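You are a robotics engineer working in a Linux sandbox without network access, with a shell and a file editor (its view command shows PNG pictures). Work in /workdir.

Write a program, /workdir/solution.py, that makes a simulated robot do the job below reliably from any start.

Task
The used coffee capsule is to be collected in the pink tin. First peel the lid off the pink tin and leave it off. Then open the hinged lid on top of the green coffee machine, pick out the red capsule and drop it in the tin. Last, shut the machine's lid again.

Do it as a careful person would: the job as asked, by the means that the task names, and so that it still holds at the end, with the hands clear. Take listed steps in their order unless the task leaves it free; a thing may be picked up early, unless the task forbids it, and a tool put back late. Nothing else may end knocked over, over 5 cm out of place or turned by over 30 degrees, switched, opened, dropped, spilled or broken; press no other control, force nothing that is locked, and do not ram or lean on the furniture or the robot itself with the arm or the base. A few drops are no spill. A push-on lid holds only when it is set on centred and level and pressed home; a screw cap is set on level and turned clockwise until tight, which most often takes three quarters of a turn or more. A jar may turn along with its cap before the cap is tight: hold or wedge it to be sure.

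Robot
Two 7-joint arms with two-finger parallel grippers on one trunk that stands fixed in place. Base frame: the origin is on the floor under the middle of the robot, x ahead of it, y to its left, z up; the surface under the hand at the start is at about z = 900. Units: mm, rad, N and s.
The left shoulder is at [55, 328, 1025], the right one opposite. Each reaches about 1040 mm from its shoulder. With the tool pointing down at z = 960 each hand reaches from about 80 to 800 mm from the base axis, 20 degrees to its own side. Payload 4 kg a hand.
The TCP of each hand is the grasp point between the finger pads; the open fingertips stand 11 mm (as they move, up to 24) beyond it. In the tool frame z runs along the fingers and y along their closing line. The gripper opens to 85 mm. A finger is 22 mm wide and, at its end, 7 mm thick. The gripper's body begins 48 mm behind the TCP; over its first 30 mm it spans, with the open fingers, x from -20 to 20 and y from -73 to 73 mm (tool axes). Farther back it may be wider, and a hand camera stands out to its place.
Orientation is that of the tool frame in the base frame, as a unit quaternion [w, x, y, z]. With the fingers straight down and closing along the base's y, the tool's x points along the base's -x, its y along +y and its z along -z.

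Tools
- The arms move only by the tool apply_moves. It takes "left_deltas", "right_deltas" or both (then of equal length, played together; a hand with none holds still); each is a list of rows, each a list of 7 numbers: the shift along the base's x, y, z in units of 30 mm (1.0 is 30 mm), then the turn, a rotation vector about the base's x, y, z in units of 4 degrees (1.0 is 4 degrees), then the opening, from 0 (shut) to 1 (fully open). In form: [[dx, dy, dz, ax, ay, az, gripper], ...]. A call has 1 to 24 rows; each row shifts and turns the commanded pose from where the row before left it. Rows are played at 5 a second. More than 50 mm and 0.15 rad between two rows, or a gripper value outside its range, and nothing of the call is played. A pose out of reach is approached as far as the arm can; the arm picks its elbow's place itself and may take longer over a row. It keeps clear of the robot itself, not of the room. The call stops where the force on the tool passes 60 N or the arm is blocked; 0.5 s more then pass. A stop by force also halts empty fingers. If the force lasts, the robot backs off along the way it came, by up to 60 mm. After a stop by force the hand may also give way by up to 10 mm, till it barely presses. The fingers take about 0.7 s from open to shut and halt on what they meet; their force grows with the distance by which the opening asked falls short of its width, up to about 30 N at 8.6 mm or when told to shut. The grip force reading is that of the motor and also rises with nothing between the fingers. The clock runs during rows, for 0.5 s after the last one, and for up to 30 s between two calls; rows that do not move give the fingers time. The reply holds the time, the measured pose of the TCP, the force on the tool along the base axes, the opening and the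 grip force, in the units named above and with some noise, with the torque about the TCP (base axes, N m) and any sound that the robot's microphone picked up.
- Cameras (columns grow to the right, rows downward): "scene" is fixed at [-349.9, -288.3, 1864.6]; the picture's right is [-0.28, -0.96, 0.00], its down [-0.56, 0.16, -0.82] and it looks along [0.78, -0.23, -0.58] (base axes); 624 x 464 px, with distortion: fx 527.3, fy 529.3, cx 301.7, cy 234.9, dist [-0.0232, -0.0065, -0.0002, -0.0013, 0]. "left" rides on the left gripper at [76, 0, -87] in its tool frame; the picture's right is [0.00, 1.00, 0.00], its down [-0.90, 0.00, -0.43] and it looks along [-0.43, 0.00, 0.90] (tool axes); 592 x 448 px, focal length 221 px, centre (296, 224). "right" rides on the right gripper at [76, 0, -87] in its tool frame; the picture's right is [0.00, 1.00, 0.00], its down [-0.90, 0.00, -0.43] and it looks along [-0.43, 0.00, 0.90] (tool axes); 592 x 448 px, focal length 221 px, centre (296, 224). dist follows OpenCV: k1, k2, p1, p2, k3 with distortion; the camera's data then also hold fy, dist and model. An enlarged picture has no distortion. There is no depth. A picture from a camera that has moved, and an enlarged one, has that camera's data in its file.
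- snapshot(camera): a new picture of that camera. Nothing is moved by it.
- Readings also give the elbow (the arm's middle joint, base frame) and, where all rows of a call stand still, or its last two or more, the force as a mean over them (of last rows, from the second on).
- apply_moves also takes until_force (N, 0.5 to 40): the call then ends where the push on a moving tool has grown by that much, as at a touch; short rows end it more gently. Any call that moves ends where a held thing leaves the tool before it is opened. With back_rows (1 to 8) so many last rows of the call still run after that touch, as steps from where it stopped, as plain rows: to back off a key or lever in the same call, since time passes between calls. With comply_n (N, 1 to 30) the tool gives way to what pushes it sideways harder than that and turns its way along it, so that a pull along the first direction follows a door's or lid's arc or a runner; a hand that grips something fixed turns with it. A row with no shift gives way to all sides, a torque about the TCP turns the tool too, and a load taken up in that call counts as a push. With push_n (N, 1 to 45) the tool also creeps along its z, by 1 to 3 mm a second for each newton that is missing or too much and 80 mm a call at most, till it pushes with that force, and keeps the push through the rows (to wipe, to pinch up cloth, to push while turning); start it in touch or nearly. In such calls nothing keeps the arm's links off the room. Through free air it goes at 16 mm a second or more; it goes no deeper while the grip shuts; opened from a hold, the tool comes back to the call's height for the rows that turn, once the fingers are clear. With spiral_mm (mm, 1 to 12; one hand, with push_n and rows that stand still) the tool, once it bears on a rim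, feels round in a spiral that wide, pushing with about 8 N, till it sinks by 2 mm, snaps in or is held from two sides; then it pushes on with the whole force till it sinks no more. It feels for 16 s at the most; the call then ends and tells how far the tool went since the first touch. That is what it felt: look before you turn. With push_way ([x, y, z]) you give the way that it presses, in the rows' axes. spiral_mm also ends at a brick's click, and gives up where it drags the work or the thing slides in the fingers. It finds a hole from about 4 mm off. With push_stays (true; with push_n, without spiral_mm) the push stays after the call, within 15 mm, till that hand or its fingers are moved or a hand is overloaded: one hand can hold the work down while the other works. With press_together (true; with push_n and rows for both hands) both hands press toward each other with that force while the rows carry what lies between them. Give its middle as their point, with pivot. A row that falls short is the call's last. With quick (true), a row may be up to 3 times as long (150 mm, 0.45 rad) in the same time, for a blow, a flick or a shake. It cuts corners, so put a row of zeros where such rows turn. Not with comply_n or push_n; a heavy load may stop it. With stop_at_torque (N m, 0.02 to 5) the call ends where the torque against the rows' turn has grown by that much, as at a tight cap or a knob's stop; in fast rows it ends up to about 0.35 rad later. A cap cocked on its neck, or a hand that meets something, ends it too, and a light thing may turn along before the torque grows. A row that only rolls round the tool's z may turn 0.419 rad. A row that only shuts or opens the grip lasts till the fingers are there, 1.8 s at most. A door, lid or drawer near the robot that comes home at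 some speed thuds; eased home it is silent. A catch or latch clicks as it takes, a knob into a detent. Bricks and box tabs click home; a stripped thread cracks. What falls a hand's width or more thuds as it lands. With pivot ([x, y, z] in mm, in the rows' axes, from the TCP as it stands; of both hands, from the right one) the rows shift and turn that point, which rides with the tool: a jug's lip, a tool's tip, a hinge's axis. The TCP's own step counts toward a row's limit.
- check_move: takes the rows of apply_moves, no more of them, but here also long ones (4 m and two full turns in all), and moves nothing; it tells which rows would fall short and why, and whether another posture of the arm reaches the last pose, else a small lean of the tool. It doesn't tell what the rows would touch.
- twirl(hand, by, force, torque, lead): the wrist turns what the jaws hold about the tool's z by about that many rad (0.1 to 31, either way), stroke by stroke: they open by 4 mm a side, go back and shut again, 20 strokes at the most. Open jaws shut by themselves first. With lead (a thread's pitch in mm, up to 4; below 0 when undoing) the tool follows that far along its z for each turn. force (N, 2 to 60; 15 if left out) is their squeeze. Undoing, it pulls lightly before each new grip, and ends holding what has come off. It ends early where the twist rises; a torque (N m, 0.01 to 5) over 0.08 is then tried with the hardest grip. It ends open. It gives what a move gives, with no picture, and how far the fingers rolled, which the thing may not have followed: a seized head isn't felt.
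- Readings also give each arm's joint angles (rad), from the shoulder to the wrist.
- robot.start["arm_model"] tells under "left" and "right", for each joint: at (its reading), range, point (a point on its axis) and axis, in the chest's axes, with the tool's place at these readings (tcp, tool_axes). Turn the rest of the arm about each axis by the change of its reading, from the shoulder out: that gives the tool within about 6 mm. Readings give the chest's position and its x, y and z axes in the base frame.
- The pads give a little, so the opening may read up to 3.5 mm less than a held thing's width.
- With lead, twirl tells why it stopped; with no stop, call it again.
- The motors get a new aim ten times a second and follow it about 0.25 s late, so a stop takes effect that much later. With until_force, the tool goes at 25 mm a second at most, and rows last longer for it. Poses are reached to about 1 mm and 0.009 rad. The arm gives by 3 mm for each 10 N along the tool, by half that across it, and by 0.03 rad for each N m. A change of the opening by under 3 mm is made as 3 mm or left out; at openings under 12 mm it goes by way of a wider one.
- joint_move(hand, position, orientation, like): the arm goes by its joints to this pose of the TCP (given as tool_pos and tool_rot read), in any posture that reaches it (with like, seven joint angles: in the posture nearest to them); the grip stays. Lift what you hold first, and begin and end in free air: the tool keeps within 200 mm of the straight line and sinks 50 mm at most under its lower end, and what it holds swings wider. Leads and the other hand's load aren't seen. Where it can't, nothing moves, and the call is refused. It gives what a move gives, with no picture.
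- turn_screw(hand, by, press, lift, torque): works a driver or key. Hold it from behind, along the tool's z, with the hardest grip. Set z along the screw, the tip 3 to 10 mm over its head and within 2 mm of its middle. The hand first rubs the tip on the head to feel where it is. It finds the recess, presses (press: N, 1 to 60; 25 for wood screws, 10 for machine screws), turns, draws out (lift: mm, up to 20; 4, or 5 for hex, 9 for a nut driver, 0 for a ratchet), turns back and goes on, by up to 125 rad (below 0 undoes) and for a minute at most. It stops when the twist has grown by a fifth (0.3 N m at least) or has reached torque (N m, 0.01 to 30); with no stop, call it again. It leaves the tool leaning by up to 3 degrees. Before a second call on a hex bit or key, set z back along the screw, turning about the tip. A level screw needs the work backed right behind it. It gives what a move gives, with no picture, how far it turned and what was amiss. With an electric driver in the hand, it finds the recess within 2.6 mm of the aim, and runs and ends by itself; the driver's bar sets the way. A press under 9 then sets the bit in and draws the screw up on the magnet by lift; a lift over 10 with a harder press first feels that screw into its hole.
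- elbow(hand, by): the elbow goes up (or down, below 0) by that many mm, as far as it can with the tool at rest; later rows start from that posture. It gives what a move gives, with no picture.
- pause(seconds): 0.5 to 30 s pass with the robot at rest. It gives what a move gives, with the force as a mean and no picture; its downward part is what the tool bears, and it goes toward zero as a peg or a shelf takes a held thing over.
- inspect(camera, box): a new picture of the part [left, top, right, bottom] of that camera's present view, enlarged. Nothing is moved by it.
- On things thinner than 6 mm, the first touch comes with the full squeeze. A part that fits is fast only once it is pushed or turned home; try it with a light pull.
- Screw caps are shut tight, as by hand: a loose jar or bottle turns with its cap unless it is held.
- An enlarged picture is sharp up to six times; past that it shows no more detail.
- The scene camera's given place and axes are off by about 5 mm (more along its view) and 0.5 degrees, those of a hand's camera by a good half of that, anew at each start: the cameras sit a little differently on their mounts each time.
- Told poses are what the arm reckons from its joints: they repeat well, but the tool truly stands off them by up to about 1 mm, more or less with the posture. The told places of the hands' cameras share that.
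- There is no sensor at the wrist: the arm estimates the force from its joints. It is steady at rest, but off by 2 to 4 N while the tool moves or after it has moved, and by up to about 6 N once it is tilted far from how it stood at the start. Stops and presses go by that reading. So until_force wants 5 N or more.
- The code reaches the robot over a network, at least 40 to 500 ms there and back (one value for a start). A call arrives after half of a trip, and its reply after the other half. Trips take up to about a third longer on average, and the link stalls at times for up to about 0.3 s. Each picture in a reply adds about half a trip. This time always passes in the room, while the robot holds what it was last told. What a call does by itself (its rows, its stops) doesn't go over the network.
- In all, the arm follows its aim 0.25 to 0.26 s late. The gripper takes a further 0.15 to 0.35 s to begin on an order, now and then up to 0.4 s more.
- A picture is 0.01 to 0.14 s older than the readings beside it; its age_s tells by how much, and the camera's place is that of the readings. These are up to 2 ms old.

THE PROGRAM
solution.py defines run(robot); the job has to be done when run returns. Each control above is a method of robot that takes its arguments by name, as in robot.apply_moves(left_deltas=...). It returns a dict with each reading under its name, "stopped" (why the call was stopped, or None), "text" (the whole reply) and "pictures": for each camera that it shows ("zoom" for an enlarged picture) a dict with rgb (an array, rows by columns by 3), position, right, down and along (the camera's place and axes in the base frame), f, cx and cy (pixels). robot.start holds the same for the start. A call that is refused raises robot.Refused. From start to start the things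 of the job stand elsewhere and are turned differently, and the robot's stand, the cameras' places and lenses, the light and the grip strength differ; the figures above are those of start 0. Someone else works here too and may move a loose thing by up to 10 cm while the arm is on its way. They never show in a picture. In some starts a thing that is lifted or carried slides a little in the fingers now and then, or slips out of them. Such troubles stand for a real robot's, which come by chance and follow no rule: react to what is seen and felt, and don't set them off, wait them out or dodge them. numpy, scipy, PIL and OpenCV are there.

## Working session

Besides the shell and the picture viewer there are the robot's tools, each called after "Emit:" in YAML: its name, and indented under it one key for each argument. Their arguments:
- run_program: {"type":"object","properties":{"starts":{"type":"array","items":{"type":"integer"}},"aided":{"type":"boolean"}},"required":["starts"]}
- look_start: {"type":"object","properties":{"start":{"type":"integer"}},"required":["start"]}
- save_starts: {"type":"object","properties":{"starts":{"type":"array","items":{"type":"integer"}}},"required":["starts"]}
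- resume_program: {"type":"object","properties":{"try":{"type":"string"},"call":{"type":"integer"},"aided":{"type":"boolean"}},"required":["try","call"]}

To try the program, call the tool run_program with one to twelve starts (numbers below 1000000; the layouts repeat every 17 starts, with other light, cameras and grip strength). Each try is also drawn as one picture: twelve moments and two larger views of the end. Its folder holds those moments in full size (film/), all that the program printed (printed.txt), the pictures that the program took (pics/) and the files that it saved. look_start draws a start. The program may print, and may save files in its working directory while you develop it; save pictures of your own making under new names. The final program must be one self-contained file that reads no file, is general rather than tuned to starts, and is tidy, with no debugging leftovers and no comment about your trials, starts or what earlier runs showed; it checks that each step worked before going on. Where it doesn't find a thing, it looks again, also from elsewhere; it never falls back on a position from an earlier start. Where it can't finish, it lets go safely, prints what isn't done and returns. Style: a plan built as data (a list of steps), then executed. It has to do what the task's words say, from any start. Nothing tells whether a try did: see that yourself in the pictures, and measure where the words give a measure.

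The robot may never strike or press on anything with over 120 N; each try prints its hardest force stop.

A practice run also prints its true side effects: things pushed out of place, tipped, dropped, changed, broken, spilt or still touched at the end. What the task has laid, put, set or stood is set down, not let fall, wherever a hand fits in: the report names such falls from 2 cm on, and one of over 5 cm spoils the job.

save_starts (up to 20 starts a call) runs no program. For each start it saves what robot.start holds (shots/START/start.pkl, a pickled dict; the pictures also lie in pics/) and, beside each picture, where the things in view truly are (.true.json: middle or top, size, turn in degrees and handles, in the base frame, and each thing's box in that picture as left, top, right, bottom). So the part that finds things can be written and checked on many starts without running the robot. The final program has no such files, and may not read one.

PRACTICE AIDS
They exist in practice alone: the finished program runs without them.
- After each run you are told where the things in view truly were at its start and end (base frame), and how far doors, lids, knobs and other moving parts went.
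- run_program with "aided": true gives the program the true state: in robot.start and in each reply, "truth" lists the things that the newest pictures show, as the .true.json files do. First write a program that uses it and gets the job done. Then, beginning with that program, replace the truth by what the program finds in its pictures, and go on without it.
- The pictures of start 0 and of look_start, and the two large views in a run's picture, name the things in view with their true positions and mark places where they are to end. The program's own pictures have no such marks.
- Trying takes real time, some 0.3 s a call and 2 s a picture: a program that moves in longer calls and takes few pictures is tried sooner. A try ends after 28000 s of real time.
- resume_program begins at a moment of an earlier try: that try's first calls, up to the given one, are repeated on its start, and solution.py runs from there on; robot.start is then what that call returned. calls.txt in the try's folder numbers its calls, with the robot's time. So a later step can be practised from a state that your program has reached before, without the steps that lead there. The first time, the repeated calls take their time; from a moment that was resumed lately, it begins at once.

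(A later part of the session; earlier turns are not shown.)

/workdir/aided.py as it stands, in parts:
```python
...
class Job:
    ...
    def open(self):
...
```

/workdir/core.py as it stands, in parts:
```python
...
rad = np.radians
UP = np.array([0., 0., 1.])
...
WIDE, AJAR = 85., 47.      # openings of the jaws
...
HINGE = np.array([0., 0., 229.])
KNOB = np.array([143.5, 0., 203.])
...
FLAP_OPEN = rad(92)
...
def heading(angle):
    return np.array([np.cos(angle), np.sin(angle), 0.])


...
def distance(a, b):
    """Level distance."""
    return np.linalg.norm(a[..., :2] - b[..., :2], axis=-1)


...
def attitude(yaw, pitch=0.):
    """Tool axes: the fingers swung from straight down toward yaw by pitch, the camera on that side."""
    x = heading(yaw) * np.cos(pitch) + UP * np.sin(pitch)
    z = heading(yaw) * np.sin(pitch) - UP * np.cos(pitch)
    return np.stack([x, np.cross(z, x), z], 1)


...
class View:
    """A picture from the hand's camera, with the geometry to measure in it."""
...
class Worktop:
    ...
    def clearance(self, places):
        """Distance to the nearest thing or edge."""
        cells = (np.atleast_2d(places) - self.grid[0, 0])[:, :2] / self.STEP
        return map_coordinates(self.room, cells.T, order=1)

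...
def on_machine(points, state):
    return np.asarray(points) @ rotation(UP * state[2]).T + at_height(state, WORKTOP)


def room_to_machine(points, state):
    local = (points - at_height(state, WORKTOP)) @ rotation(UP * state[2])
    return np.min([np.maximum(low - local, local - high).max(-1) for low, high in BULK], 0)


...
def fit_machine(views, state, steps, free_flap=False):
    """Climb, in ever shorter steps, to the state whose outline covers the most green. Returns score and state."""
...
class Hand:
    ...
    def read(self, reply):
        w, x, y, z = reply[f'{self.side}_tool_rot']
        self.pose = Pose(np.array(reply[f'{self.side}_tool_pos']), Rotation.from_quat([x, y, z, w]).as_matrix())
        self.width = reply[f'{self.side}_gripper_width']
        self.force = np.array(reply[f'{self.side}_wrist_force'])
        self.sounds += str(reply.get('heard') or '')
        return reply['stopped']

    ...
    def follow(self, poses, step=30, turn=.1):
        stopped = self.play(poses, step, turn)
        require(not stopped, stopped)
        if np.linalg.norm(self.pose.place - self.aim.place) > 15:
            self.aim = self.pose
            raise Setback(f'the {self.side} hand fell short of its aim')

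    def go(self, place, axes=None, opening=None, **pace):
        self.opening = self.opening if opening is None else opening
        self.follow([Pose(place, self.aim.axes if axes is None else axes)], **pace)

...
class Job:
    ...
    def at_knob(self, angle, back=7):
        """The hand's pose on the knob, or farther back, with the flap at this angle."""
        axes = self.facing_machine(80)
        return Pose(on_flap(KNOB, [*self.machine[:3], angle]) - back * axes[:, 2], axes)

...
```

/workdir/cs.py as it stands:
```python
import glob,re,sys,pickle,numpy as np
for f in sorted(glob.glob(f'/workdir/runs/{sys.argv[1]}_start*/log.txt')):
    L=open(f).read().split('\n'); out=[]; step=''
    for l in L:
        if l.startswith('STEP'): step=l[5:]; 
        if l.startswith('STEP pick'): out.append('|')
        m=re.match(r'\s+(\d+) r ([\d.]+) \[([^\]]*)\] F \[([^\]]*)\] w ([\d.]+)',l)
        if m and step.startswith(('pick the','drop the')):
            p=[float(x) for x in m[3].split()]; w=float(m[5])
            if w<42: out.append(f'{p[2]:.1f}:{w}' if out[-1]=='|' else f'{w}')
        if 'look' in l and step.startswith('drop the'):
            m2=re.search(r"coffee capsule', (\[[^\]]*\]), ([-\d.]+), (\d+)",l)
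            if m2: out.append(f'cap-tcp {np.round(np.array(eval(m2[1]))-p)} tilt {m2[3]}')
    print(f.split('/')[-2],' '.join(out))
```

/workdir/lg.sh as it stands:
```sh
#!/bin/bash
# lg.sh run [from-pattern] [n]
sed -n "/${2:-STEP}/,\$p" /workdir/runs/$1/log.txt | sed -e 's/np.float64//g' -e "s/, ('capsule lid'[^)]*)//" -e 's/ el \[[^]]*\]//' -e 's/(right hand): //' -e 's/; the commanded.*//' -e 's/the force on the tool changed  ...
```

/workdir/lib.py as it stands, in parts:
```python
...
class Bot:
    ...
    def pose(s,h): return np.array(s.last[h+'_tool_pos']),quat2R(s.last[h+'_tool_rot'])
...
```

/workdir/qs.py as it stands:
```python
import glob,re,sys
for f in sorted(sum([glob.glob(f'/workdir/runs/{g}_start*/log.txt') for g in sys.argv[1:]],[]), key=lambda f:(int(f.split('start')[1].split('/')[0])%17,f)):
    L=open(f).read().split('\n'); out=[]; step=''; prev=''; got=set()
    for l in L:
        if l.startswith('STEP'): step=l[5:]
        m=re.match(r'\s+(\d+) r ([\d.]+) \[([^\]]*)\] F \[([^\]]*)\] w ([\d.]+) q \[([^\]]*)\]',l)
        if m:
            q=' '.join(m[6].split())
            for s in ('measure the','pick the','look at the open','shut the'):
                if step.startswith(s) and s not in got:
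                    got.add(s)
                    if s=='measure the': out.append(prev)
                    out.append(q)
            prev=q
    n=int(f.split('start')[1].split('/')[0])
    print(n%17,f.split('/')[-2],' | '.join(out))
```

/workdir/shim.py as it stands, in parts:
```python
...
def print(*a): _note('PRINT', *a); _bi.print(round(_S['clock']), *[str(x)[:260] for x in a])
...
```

```bash
cd /workdir && python qs.py 030; python cs.py 030; ./lg.sh 030_start68 "STEP see that the tin stands" 75 200
```

```text
0 030_start68 -0.9 -0.2 -0.1 2. -0.1 1. 0.1 | -0.6 -0.3 -0.4 1.7 -0.1 1.4 0.2 | -0.1 0.7 -0.3 1.6 2.1 1.1 -2.3 | -0.2 -0.2 -0.1 1.7 -0. 1.4 0. | -0.2 0.5 -0.4 1.3 1.7 1. -1.7
1 030_start69 -0.9 -0.3 0. 2. -0. 1. 0. | -0.6 -0.3 -0.3 1.7 -0.1 1.4 0.2 | -0.3 0.7 -0.4 1.7 2.2 1.1 -2.4 | -0.1 -0.3 0. 1.7 0. 1.4 -0. | -0.4 0.4 -0.6 1.5 1.7 1. -1.7
3 030_start88 -0.9 -0.6 0. 2.2 0. 1.2 -0. | -0.6 -0.3 -0.3 1.7 -0.1 1.4 0.2 | -0.1 0.7 -0.1 1.6 2.1 1. -2.4 | 0.3 -0.3 0.2 1.7 0.1 1.4 -0.2 | -0.2 0.5 -0.4 1.3 1.7 1. -1.7
4 030_start55 -1.1 -0.2 0.6 2. 0.2 1. -0.2 | -1.1 -0.4 0.4 2.1 0.3 1.1 -0.3 | -1.2 0.5 -0.1 2.1 2.5 1. -2.8 | -1. -0.4 0.5 2.1 0.3 1.1 -0.4 | -1.2 0.1 -0.1 1.8 1.8 0.5 -2.
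4 030_start89 -1.1 -0.2 0.5 2. 0.2 1. -0.2 | -1.1 -0.4 0.4 2.1 0.2 1.1 -0.3 | -1.2 0.5 -0.1 2.1 2.5 1. -2.8 | -1.1 -0.4 0.4 2.1 0.3 1.1 -0.4 | -1.2 0.1 -0.1 1.8 1.8 0.5 -1.9
13 030_start81 -1. -0.7 0.1 2.2 0.1 1.3 -0.2 | -0.5 -0.3 -0.3 1.7 -0.1 1.4 0.2 | -0.1 0.7 -0.3 1.6 2.1 1.1 -2.3 | 0.3 -0.3 0.2 1.7 0.1 1.4 -0.1 | -0.2 0.5 -0.4 1.3 1.7 1. -1.7
030_start55 | 1099.6:25.6 25.6 25.6 25.6 25.6
030_start68 | 1099.6:25.1 0.0 23.9 23.9 23.9 23.9 23.9 23.9 | 1099.1:25.1 25.1 25.1 25.1 25.1
030_start69 | 1099.1:25.5 0.0 23.9 23.9 23.9 23.9 23.9 23.9 | 1099.1:25.3 25.3 25.3 25.3 25.3
030_start81 | 1099.1:25.2 25.2 25.2 25.2 25.2
030_start88 | 1099.4:25.5 25.5 25.5 25.5 23.7
030_start89 | 1098.0:25.6 0.0 24.1 24.1 24.1 24.1 24.1 24.1 | 1098.0:26.3 26.3 26.3 26.3 24.8
STEP see that the tin stands open
 45 r 102.5 [ 288.8 -542.6 1073.9] F [ 0.9 -0.8 -1.1] w 85.2 q [-0.9 -0.2 -0.1 2. -0.1 1. 0.1] 
 look 11 sight_tin [('tea tin', [322.0, -574.0, 956.0], -69.0, 0), ('lid', [466.0, -485.0, 909.0], -70.0, 0)]
STEP measure the machine
 47 r 106.3 [ 373.2 -361.1 1189.4] F [ 0. -1.5 -1. ] w 85.2 q [-0.6 -0.3 -0.4 1.7 -0.1 1.4 0.2] 
 48 r 113.0 [ 648.5 -388.5 1220.5] F [-0.3 1. -0.4] w 85.2 q [ 0. 0.3 -0.5 1.6 1.4 1.2 -1.8] 
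 look 12 measure_machine [('tea tin', [322.0, -574.0, 956.0], -69.0, 0), ('lid', [466.0, -485.0, 909.0], -70.0, 0)]
 50 r 116.0 [ 690.8 -427.6 1113.5] F [-0.7 1.5 1.6] w 85.2 q [ 0.1 0.6 -0.4 1.8 1.8 1.3 -2.3] 
 look 13 measure_machine [('tea tin', [322.0, -574.0, 956.0], -69.0, 0), ('lid', [466.0, -485.0, 909.0], -70.0, 0)]
STEP open the machine's lid
 52 r 118.8 [ 682.6 -429.7 1114.1] F [ 0.3 1.4 -0.3] w 47.1 q [ 0. 0.6 -0.4 1.8 1.9 1.3 -2.3] 
 53 r 120.3 [ 702.9 -451.6 1108.8] F [0.8 2.4 1. ] w 47.1 q [-0. 0.6 -0.3 1.8 1.9 1.2 -2.3] 
 54 r 122.3 [ 718.3 -467.9 1104.3] F [-0.6 2.7 0.9] w 47.1 q [-0. 0.6 -0.3 1.7 1.9 1.2 -2.3] 
 55 r 124.1 [ 717.4 -468.1 1104.3] F [-2.3 1.7 1.1] w 23.6 q [-0. 0.6 -0.3 1.8 1.9 1.2 -2.3] 
 56 r 129.8 [ 803.2 -557.6 1271. ] F [-1.9 1.1 -8.7] w 23.6 q [-0.2 0.6 -0.4 1.2 1.6 0.9 -1.6] 
 57 r 132.2 [ 803. -557.6 1272. ] F [0.2 1.1 0.7] w 47.7 q [-0.2 0.6 -0.4 1.2 1.6 0.9 -1.6] 
 58 r 134.1 [ 755.5 -506.5 1286.3] F [1.4 0.9 0.4] w 47.7 q [-0.1 0.5 -0.4 1.3 1.7 1. -1.7] 
STEP find the capsule
 59 r 136.1 [ 691.9 -438.9 1200.2] F [0.4 1. 1.8] w 47.7 q [ 0. 0.4 -0.4 1.7 1.8 1.2 -2.1] 
 60 r 138.1 [ 716.8 -465.2 1115.1] F [-0.1 1.6 1.5] w 47.7 q [-0. 0.6 -0.3 1.8 2. 1.3 -2.4] 
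 look 14 sight_capsule [('tea tin', [322.0, -574.0, 956.0], -69.0, 0), ('lid', [466.0, -485.0, 909.0], -70.0, 0), (' coffee capsule', [787.0, -543.0, 1085.0], -90.0, 0)]
STEP pick the capsule
 62 r 143.7 [ 784.5 -536.5 1103.9] F [-0.2 2.7 0.8] w 47.7 q [-0.1 0.7 -0.3 1.6 2.1 1.1 -2.3] 
 63 r 146.3 [ 784.4 -535.9 1098.8] F [0.4 0.9 3. ] w 47.7 q [-0.1 0.7 -0.3 1.6 2.1 1.1 -2.3] stopped in row 8 TOUCH
 64 r 148.4 [ 784.3 -535.9 1098.7] F [1.3 1.2 2.3] w 47.7 q [-0.1 0.7 -0.2 1.6 2.1 1.1 -2.3] stopped in row 5 TOUCH
 65 r 149.5 [ 784.3 -535.9 1098.8] F [1.2 1.2 1.9] w 47.7 q [-0.1 0.7 -0.2 1.6 2.1 1.1 -2.3] 
 66 r 151.7 [ 784. -535.9 1099.6] F [-0.5 1.4 1.5] w 25.1 q [-0.1 0.7 -0.3 1.6 2.1 1.1 -2.3] 
PRINT FAULT pick the capsule 0.11 [784.1, -535.7, 1113.3]
 69 r 157.6 [ 784.1 -535.7 1113.3] F [-0.4 2. -0.7] w 0.0 q [-0.1 0.7 -0.3 1.6 2.1 1.1 -2.3] the held thing left the tool (injected) 
PRINT Could not pick the capsule: the held thing left the tool (injected)
 70 r 159.5 [ 784.1 -535.7 1113.3] F [-0.4 2.1 -0.7] w 23.9 q [-0.1 0.7 -0.3 1.6 2.1 1.1 -2.3] 
 71 r 160.7 [ 784.1 -535.7 1113.3] F [-0.4 2.2 -0.6] w 23.9 q [-0.1 0.7 -0.3 1.6 2.1 1.1 -2.3] 
 72 r 162.8 [ 722.1 -470.5 1123.4] F [1.4 0.9 0.3] w 23.9 q [-0. 0.6 -0.3 1.8 2. 1.2 -2.3] 
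 73 r 163.9 [ 722.6 -470.7 1122.9] F [1. 1. 0.8] w 23.9 q [-0. 0.6 -0.3 1.7 2. 1.2 -2.3] 
 74 r 168.7 [ 369.5 -394.8 1190. ] F [ 0.6 -1.3 0.6] w 23.9 q [-0. -0.2 0.1 1.7 0.1 1.4 -0.1] 
 75 r 171.0 [ 368.6 -395.4 1190. ] F [ 0.3 -0.4 -1.4] w 23.9 q [-0.1 -0.2 0. 1.7 0. 1.4 -0. ] 
STEP measure the machine
 76 r 172.8 [ 373.8 -361.2 1189.8] F [ 0.2 -1. -0.1] w 85.2 q [-0.1 -0.2 -0. 1.7 0. 1.4 0. ] 
 77 r 179.0 [ 643.6 -388.7 1219.7] F [-0.2 -0.1 0.2] w 85.2 q [-0. 0.3 -0.5 1.6 1.4 1.3 -1.8] 
 look 15 measure_machine [('tea tin', [322.0, -574.0, 956.0], -69.0, 0), ('lid', [466.0, -485.0, 909.0], -70.0, 0), (' coffee capsule', [788.0, -541.0, 1085.0], -90.0, 0)]
STEP find the capsule
 79 r 181.8 [ 691.3 -439. 1199.8] F [-0.4 1.2 1.6] w 47.1 q [-0. 0.4 -0.4 1.7 1.8 1.2 -2.1] 
 80 r 183.7 [ 716.6 -465.5 1114.5] F [-0.1 1.5 0.4] w 47.1 q [-0. 0.6 -0.3 1.8 2. 1.3 -2.4] 
 look 16 sight_capsule [('tea tin', [322.0, -574.0, 956.0], -69.0, 0), ('lid', [466.0, -485.0, 909.0], -70.0, 0), (' coffee capsule', [788.0, -541.0, 1085.0], -90.0, 0)]
STEP pick the capsule
 82 r 189.4 [ 783.9 -536.3 1103.4] F [-0.2 2.4 1.2] w 47.1 q [-0.1 0.7 -0.3 1.6 2.1 1.1 -2.3] 
 83 r 191.8 [ 783.6 -536. 1098.5] F [-0.6 0.8 3. ] w 47.1 q [-0.1 0.7 -0.3 1.6 2.1 1.1 -2.3] stopped in row 8 TOUCH
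 84 r 193.8 [ 783.7 -536.2 1098.5] F [0.5 0.8 2.3] w 47.7 q [-0.1 0.7 -0.3 1.6 2.1 1.1 -2.3] stopped in row 5 TOUCH
 85 r 195.0 [ 784.4 -535.6 1098.8] F [0.1 0.6 0.8] w 47.1 q [-0.1 0.7 -0.3 1.6 2.1 1.1 -2.3] 
 86 r 197.0 [ 784.1 -535.8 1099.1] F [0. 0.9 1. ] w 25.1 q [-0.1 0.7 -0.3 1.6 2.1 1.1 -2.3] 
 87 r 199.5 [ 784. -536. 1124.9] F [-0.3 2.4 0.3] w 25.1 q [-0.1 0.7 -0.3 1.5 2.1 1.1 -2.3] 
 88 r 201.8 [ 715.4 -463.8 1135.4] F [0.5 1.1 0.4] w 25.1 q [-0. 0.6 -0.3 1.8 2. 1.2 -2.3] 
 89 r 202.9 [ 715.6 -464.3 1134.9] F [0.3 1.1 0.3] w 25.1 q [-0. 0.6 -0.3 1.8 2. 1.2 -2.3] 
STEP carry the capsule to the tin
 90 r 207.4 [ 329.5 -579.5 1075.2] F [ 0.2 -0.4 -0.3] w 25.1 q [-0.5 -0.1 0.2 1.9 0. 1. -0.1] 
STEP see that the tin is beneath it
 look 17 aim_capsule [('tea tin', [322.0, -574.0, 956.0], -69.0, 0), ('lid', [466.0, -485.0, 909.0], -70.0, 0), (' coffee capsule', [322.0, -573.0, 1063.0], -108.0, 64)]
STEP drop the capsule in the tin
 92 r 210.3 [ 330.1 -579.6 1041.6] F [-0.3 -0.6 0.3] w 25.1 q [-0.5 -0.1 0.2 2. 0. 0.9 -0.1] 
 93 r 212.0 [ 330.1 -579.6 1041.8] F [-0.3 -0.6 0.4] w 49.6 q [-0.5 -0.1 0.2 2. 0. 0.9 -0.1] thud
STEP see that the capsule is in the tin
 94 r 213.6 [ 290.6 -542.6 1074.6] F [-0.4 -1.8 -1.2] w 85.2 q [-0.5 -0.3 0.2 2. 0.1 1. -0.1] 
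 look 18 sight_tin [('tea tin', [322.0, -574.0, 956.0], -69.0, 0), ('lid', [466.0, -485.0, 909.0], -70.0, 0), (' coffee capsule', [330.0, -574.0, 917.0], -78.0, 104)]
STEP look at the open machine
 96 r 217.3 [ 373.4 -360.6 1191. ] F [-0.4 -1.4 -1.9] w 85.2 q [-0.2 -0.2 -0.1 1.7 -0. 1.4 0. ] 
 97 r 223.6 [ 643.2 -388. 1219.7] F [0.2 0.5 0.5] w 85.2 q [ 0. 0.3 -0.5 1.6 1.4 1.3 -1.8] 
 look 19 measure_machine [('tea tin', [322.0, -574.0, 956.0], -69.0, 0), ('lid', [466.0, -485.0, 909.0], -70.0, 0), (' coffee capsule', [330.0, -574.0, 917.0], -78.0, 104)]
STEP shut the machine's lid
 99 r 227.1 [ 767.4 -519.5 1283.4] F [-1.1 2.1 0.9] w 47.1 q [-0.2 0.5 -0.4 1.3 1.7 1. -1.7] 
 100 r 228.6 [ 786.9 -540. 1278.9] F [-0.1 2.1 1.1] w 47.1 q [-0.2 0.5 -0.4 1.2 1.7 1. -1.7] 
 101 r 230.5 [ 802.6 -557.1 1274.9] F [-0.3 2.2 2. ] w 47.1 q [-0.2 0.6 -0.4 1.2 1.7 0.9 -1.6] 
 102 r 232.5 [ 801.3 -558. 1275.1] F [-2.1 1. 0.2] w 23.6 q [-0.2 0.6 -0.4 1.2 1.7 0.9 -1.6] 
 103 r 237.9 [ 715.1 -465.6 1125.1] F [-4.3 0.4 1.4] w 23.6 q [-0. 0.6 -0.3 1.7 1.9 1.2 -2.3] 
 104 r 241.0 [ 716.6 -467.2 1108.9] F [-4.4 1.5 1.7] w 23.6 q [-0. 0.6 -0.3 1.8 1.9 1.2 -2.3] stopped in row 11 TOUCH
 105 r 243.2 [ 716.6 -467.2 1108.8] F [0.1 1.5 1.4] w 47.7 q [-0. 0.6 -0.3 1.8 1.9 1.2 -2.3] 
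```

View /workdir/runs/030_start68/film.png

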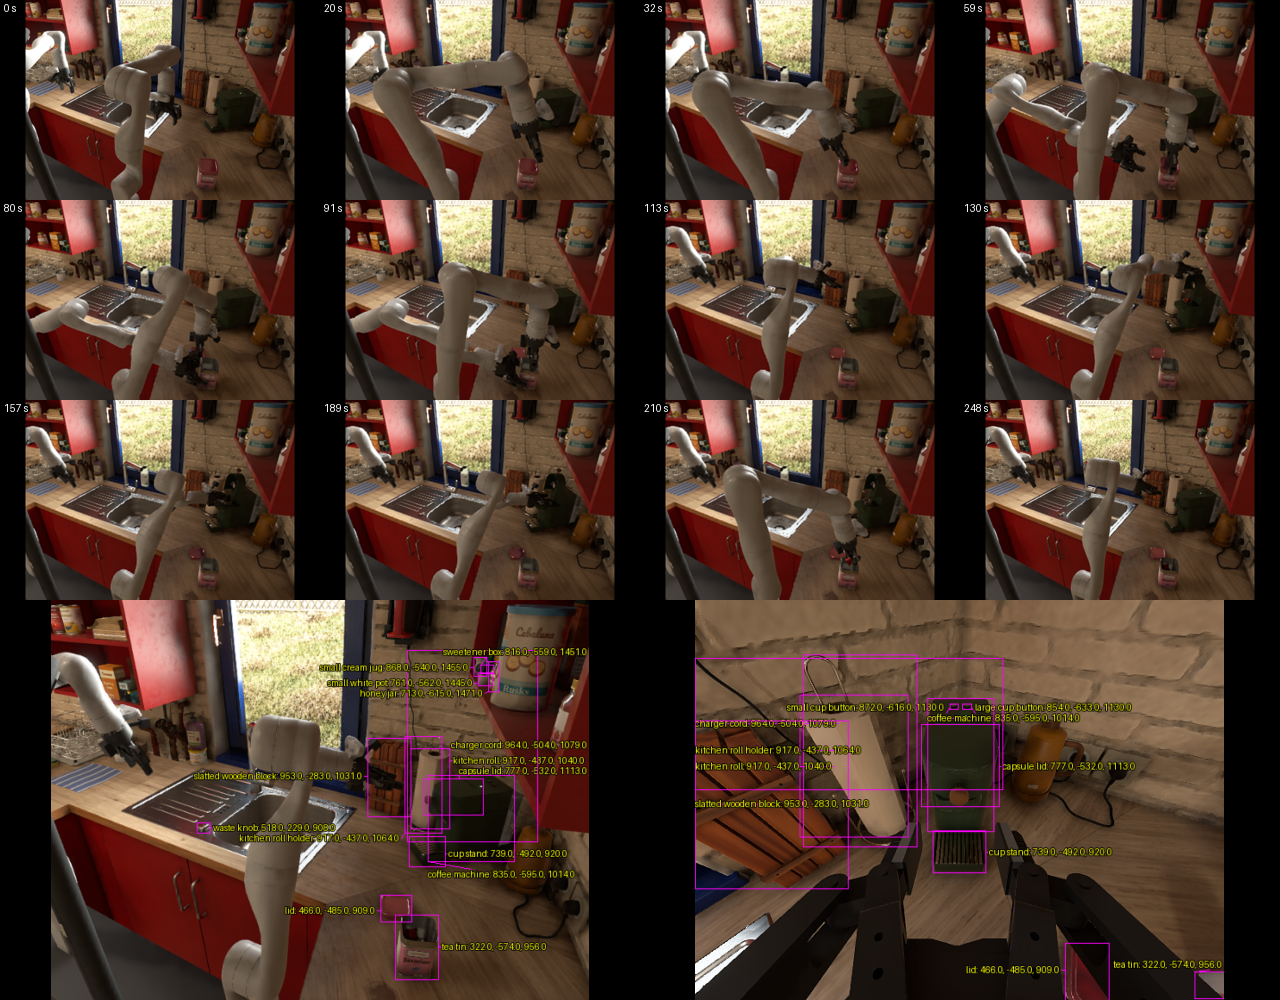

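```bash
cd /workdir && awk 'length>120{print FILENAME":"FNR": "length": "$0}' core.py; python -m pyflakes core.py 2>&1 | head; grep -n -i -E 'debug|trial|start [0-9]|earlier|truth|print\(' core.py; python - <<'E'
import ast,re
s=open('/workdir/core.py').read(); t=ast.parse(s)
for n in ast.walk(t):
    if isinstance(n,ast.FunctionDef) and len(re.findall(r'\b'+n.name+r'\b',s))<2: print('unused',n.name)
for a in set(re.findall(r'self\.(\w+)',s)):
    if len(re.findall(r'\.'+a+r'\b',s))<2 and f'def {a}' not in s and f'{a},' not in s: print('attr',a)
E
```

```text
core.py:391: 122:         moves = [[*ahead, 0, 0], [*aside, 0, 0], [*-aside, 1 / KNOB[0], 0], [0, 0, .01, 0]] + [[0, 0, 0, .01]] * free_flap
core.py:531: 124:         return View(self.robot.snapshot(camera=self.side)['pictures'][self.side], self.pose, self.width, self.camera_offset)
core.py:585: 121:         return 150 < distance(place, self.right.shoulder) < 650 and distance(place, on_machine(KNOB, self.machine)) > 130
core.py:657: 131:             if 190 < distance(place, self.right.shoulder) < 620 and self.worktop.clearance(np.linspace(start, place)).min() > room:
core.py:658: 123:                 options += [(distance(place, start) + 1.5 * abs(twist), place, rad(twist)) for twist in range(-45, 46, 15)]
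core.py:796: 122:         fits = [fit_machine([high], np.array([*known[:3], angle]), (16, 8, 4), True) for angle in (0, rad(45), FLAP_OPEN)]
core.py:814: 129:             hand.follow([self.at_knob(angle) for angle in np.linspace(start, target, int(abs(target - start) / rad(4)) + 2)[1:]])
core.py:817: 123:             self.machine[3] = np.arctan2(knob[2], knob @ heading(self.machine[2])) - np.arctan2((KNOB - HINGE)[2], KNOB[0])
core.py:883: 127:         allowed = [(np.abs(room_to_machine(grid, self.machine) - 12) < 5) & (room_to_machine(grid - UP * 18, self.machine) < 0)
core.py:905: 134:             self.right.go(on_machine([280, aside, 290], self.machine), attitude(self.machine[2] + np.pi + aside / 300, rad(55)), WIDE)
python3.13: No module named pyflakes
1057:            print(f'Could not {step.name}: {trouble}')
1064:                print('Not done:', '; '.join(job.undone() or [step.name]))
1067:    print("Done: the capsule is in the open tin and the machine's lid is shut.")
```

```bash
cd /workdir && python - <<'E'
s=open('core.py').read()
def rep(a,b):
    global s
    assert s.count(a)==1,a
    s=s.replace(a,b)
rep("""        moves = [[*ahead, 0, 0], [*aside, 0, 0], [*-aside, 1 / KNOB[0], 0], [0, 0, .01, 0]] + [[0, 0, 0, .01]] * free_flap
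""","""        moves = [[*ahead, 0, 0], [*aside, 0, 0], [*-aside, 1 / KNOB[0], 0], [0, 0, .01, 0]]
        moves += [[0, 0, 0, .01]] * free_flap
""")
rep("""        return View(self.robot.snapshot(camera=self.side)['pictures'][self.side], self.pose, self.width, self.camera_offset)
""","""        picture = self.robot.snapshot(camera=self.side)['pictures'][self.side]
        return View(picture, self.pose, self.width, self.camera_offset)
""")
rep("""        return 150 < distance(place, self.right.shoulder) < 650 and distance(place, on_machine(KNOB, self.machine)) > 130
""","""        knob = on_machine(KNOB, self.machine)
        return 150 < distance(place, self.right.shoulder) < 650 and distance(place, knob) > 130
""")
rep("""            if 190 < distance(place, self.right.shoulder) < 620 and self.worktop.clearance(np.linspace(start, place)).min() > room:
                options += [(distance(place, start) + 1.5 * abs(twist), place, rad(twist)) for twist in range(-45, 46, 15)]
""","""            way_is_clear = self.worktop.clearance(np.linspace(start, place)).min() > room
            if way_is_clear and 190 < distance(place, self.right.shoulder) < 620:
                options += [(distance(place, start) + 1.5 * abs(twist), place, rad(twist))
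                            for twist in range(-45, 46, 15)]
""")
rep("""        fits = [fit_machine([high], np.array([*known[:3], angle]), (16, 8, 4), True) for angle in (0, rad(45), FLAP_OPEN)]
""","""        fits = [fit_machine([high], np.array([*known[:3], angle]), (16, 8, 4), True)
                for angle in (0, rad(45), FLAP_OPEN)]
""")
rep("""        try:
            hand.follow([self.at_knob(angle) for angle in np.linspace(start, target, int(abs(target - start) / rad(4)) + 2)[1:]])
        finally:
            knob = hand.pose.place + 7 * hand.pose.axes[:, 2] - on_machine(HINGE, self.machine)
            self.machine[3] = np.arctan2(knob[2], knob @ heading(self.machine[2])) - np.arctan2((KNOB - HINGE)[2], KNOB[0])
""","""        angles = np.linspace(start, target, int(abs(target - start) / rad(4)) + 2)
        try:
            hand.follow([self.at_knob(angle) for angle in angles[1:]])
        finally:
            arm, shut = hand.pose.place + 7 * hand.pose.axes[:, 2] - on_machine(HINGE, self.machine), KNOB - HINGE
            self.machine[3] = np.arctan2(arm[2], arm @ heading(self.machine[2])) - np.arctan2(shut[2], shut[0])
""")
rep("""        allowed = [(np.abs(room_to_machine(grid, self.machine) - 12) < 5) & (room_to_machine(grid - UP * 18, self.machine) < 0)
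                   for grid in grids]
""","""        allowed = [(np.abs(room_to_machine(grid, self.machine) - 12) < 5)
                   & (room_to_machine(grid - UP * 18, self.machine) < 0) for grid in grids]
""")
rep("""            self.right.go(on_machine([280, aside, 290], self.machine), attitude(self.machine[2] + np.pi + aside / 300, rad(55)), WIDE)
""","""            axes = attitude(self.machine[2] + np.pi + aside / 300, rad(55))
            self.right.go(on_machine([280, aside, 290], self.machine), axes, WIDE)
""")
open('core.py','w').write(s)
E
awk 'length>120' core.py; python -c "import core" && cp core.py solution.py && md5sum solution.py
```

```text
f11ac0b33529ba87e8870f7adde7aa97  solution.py
```

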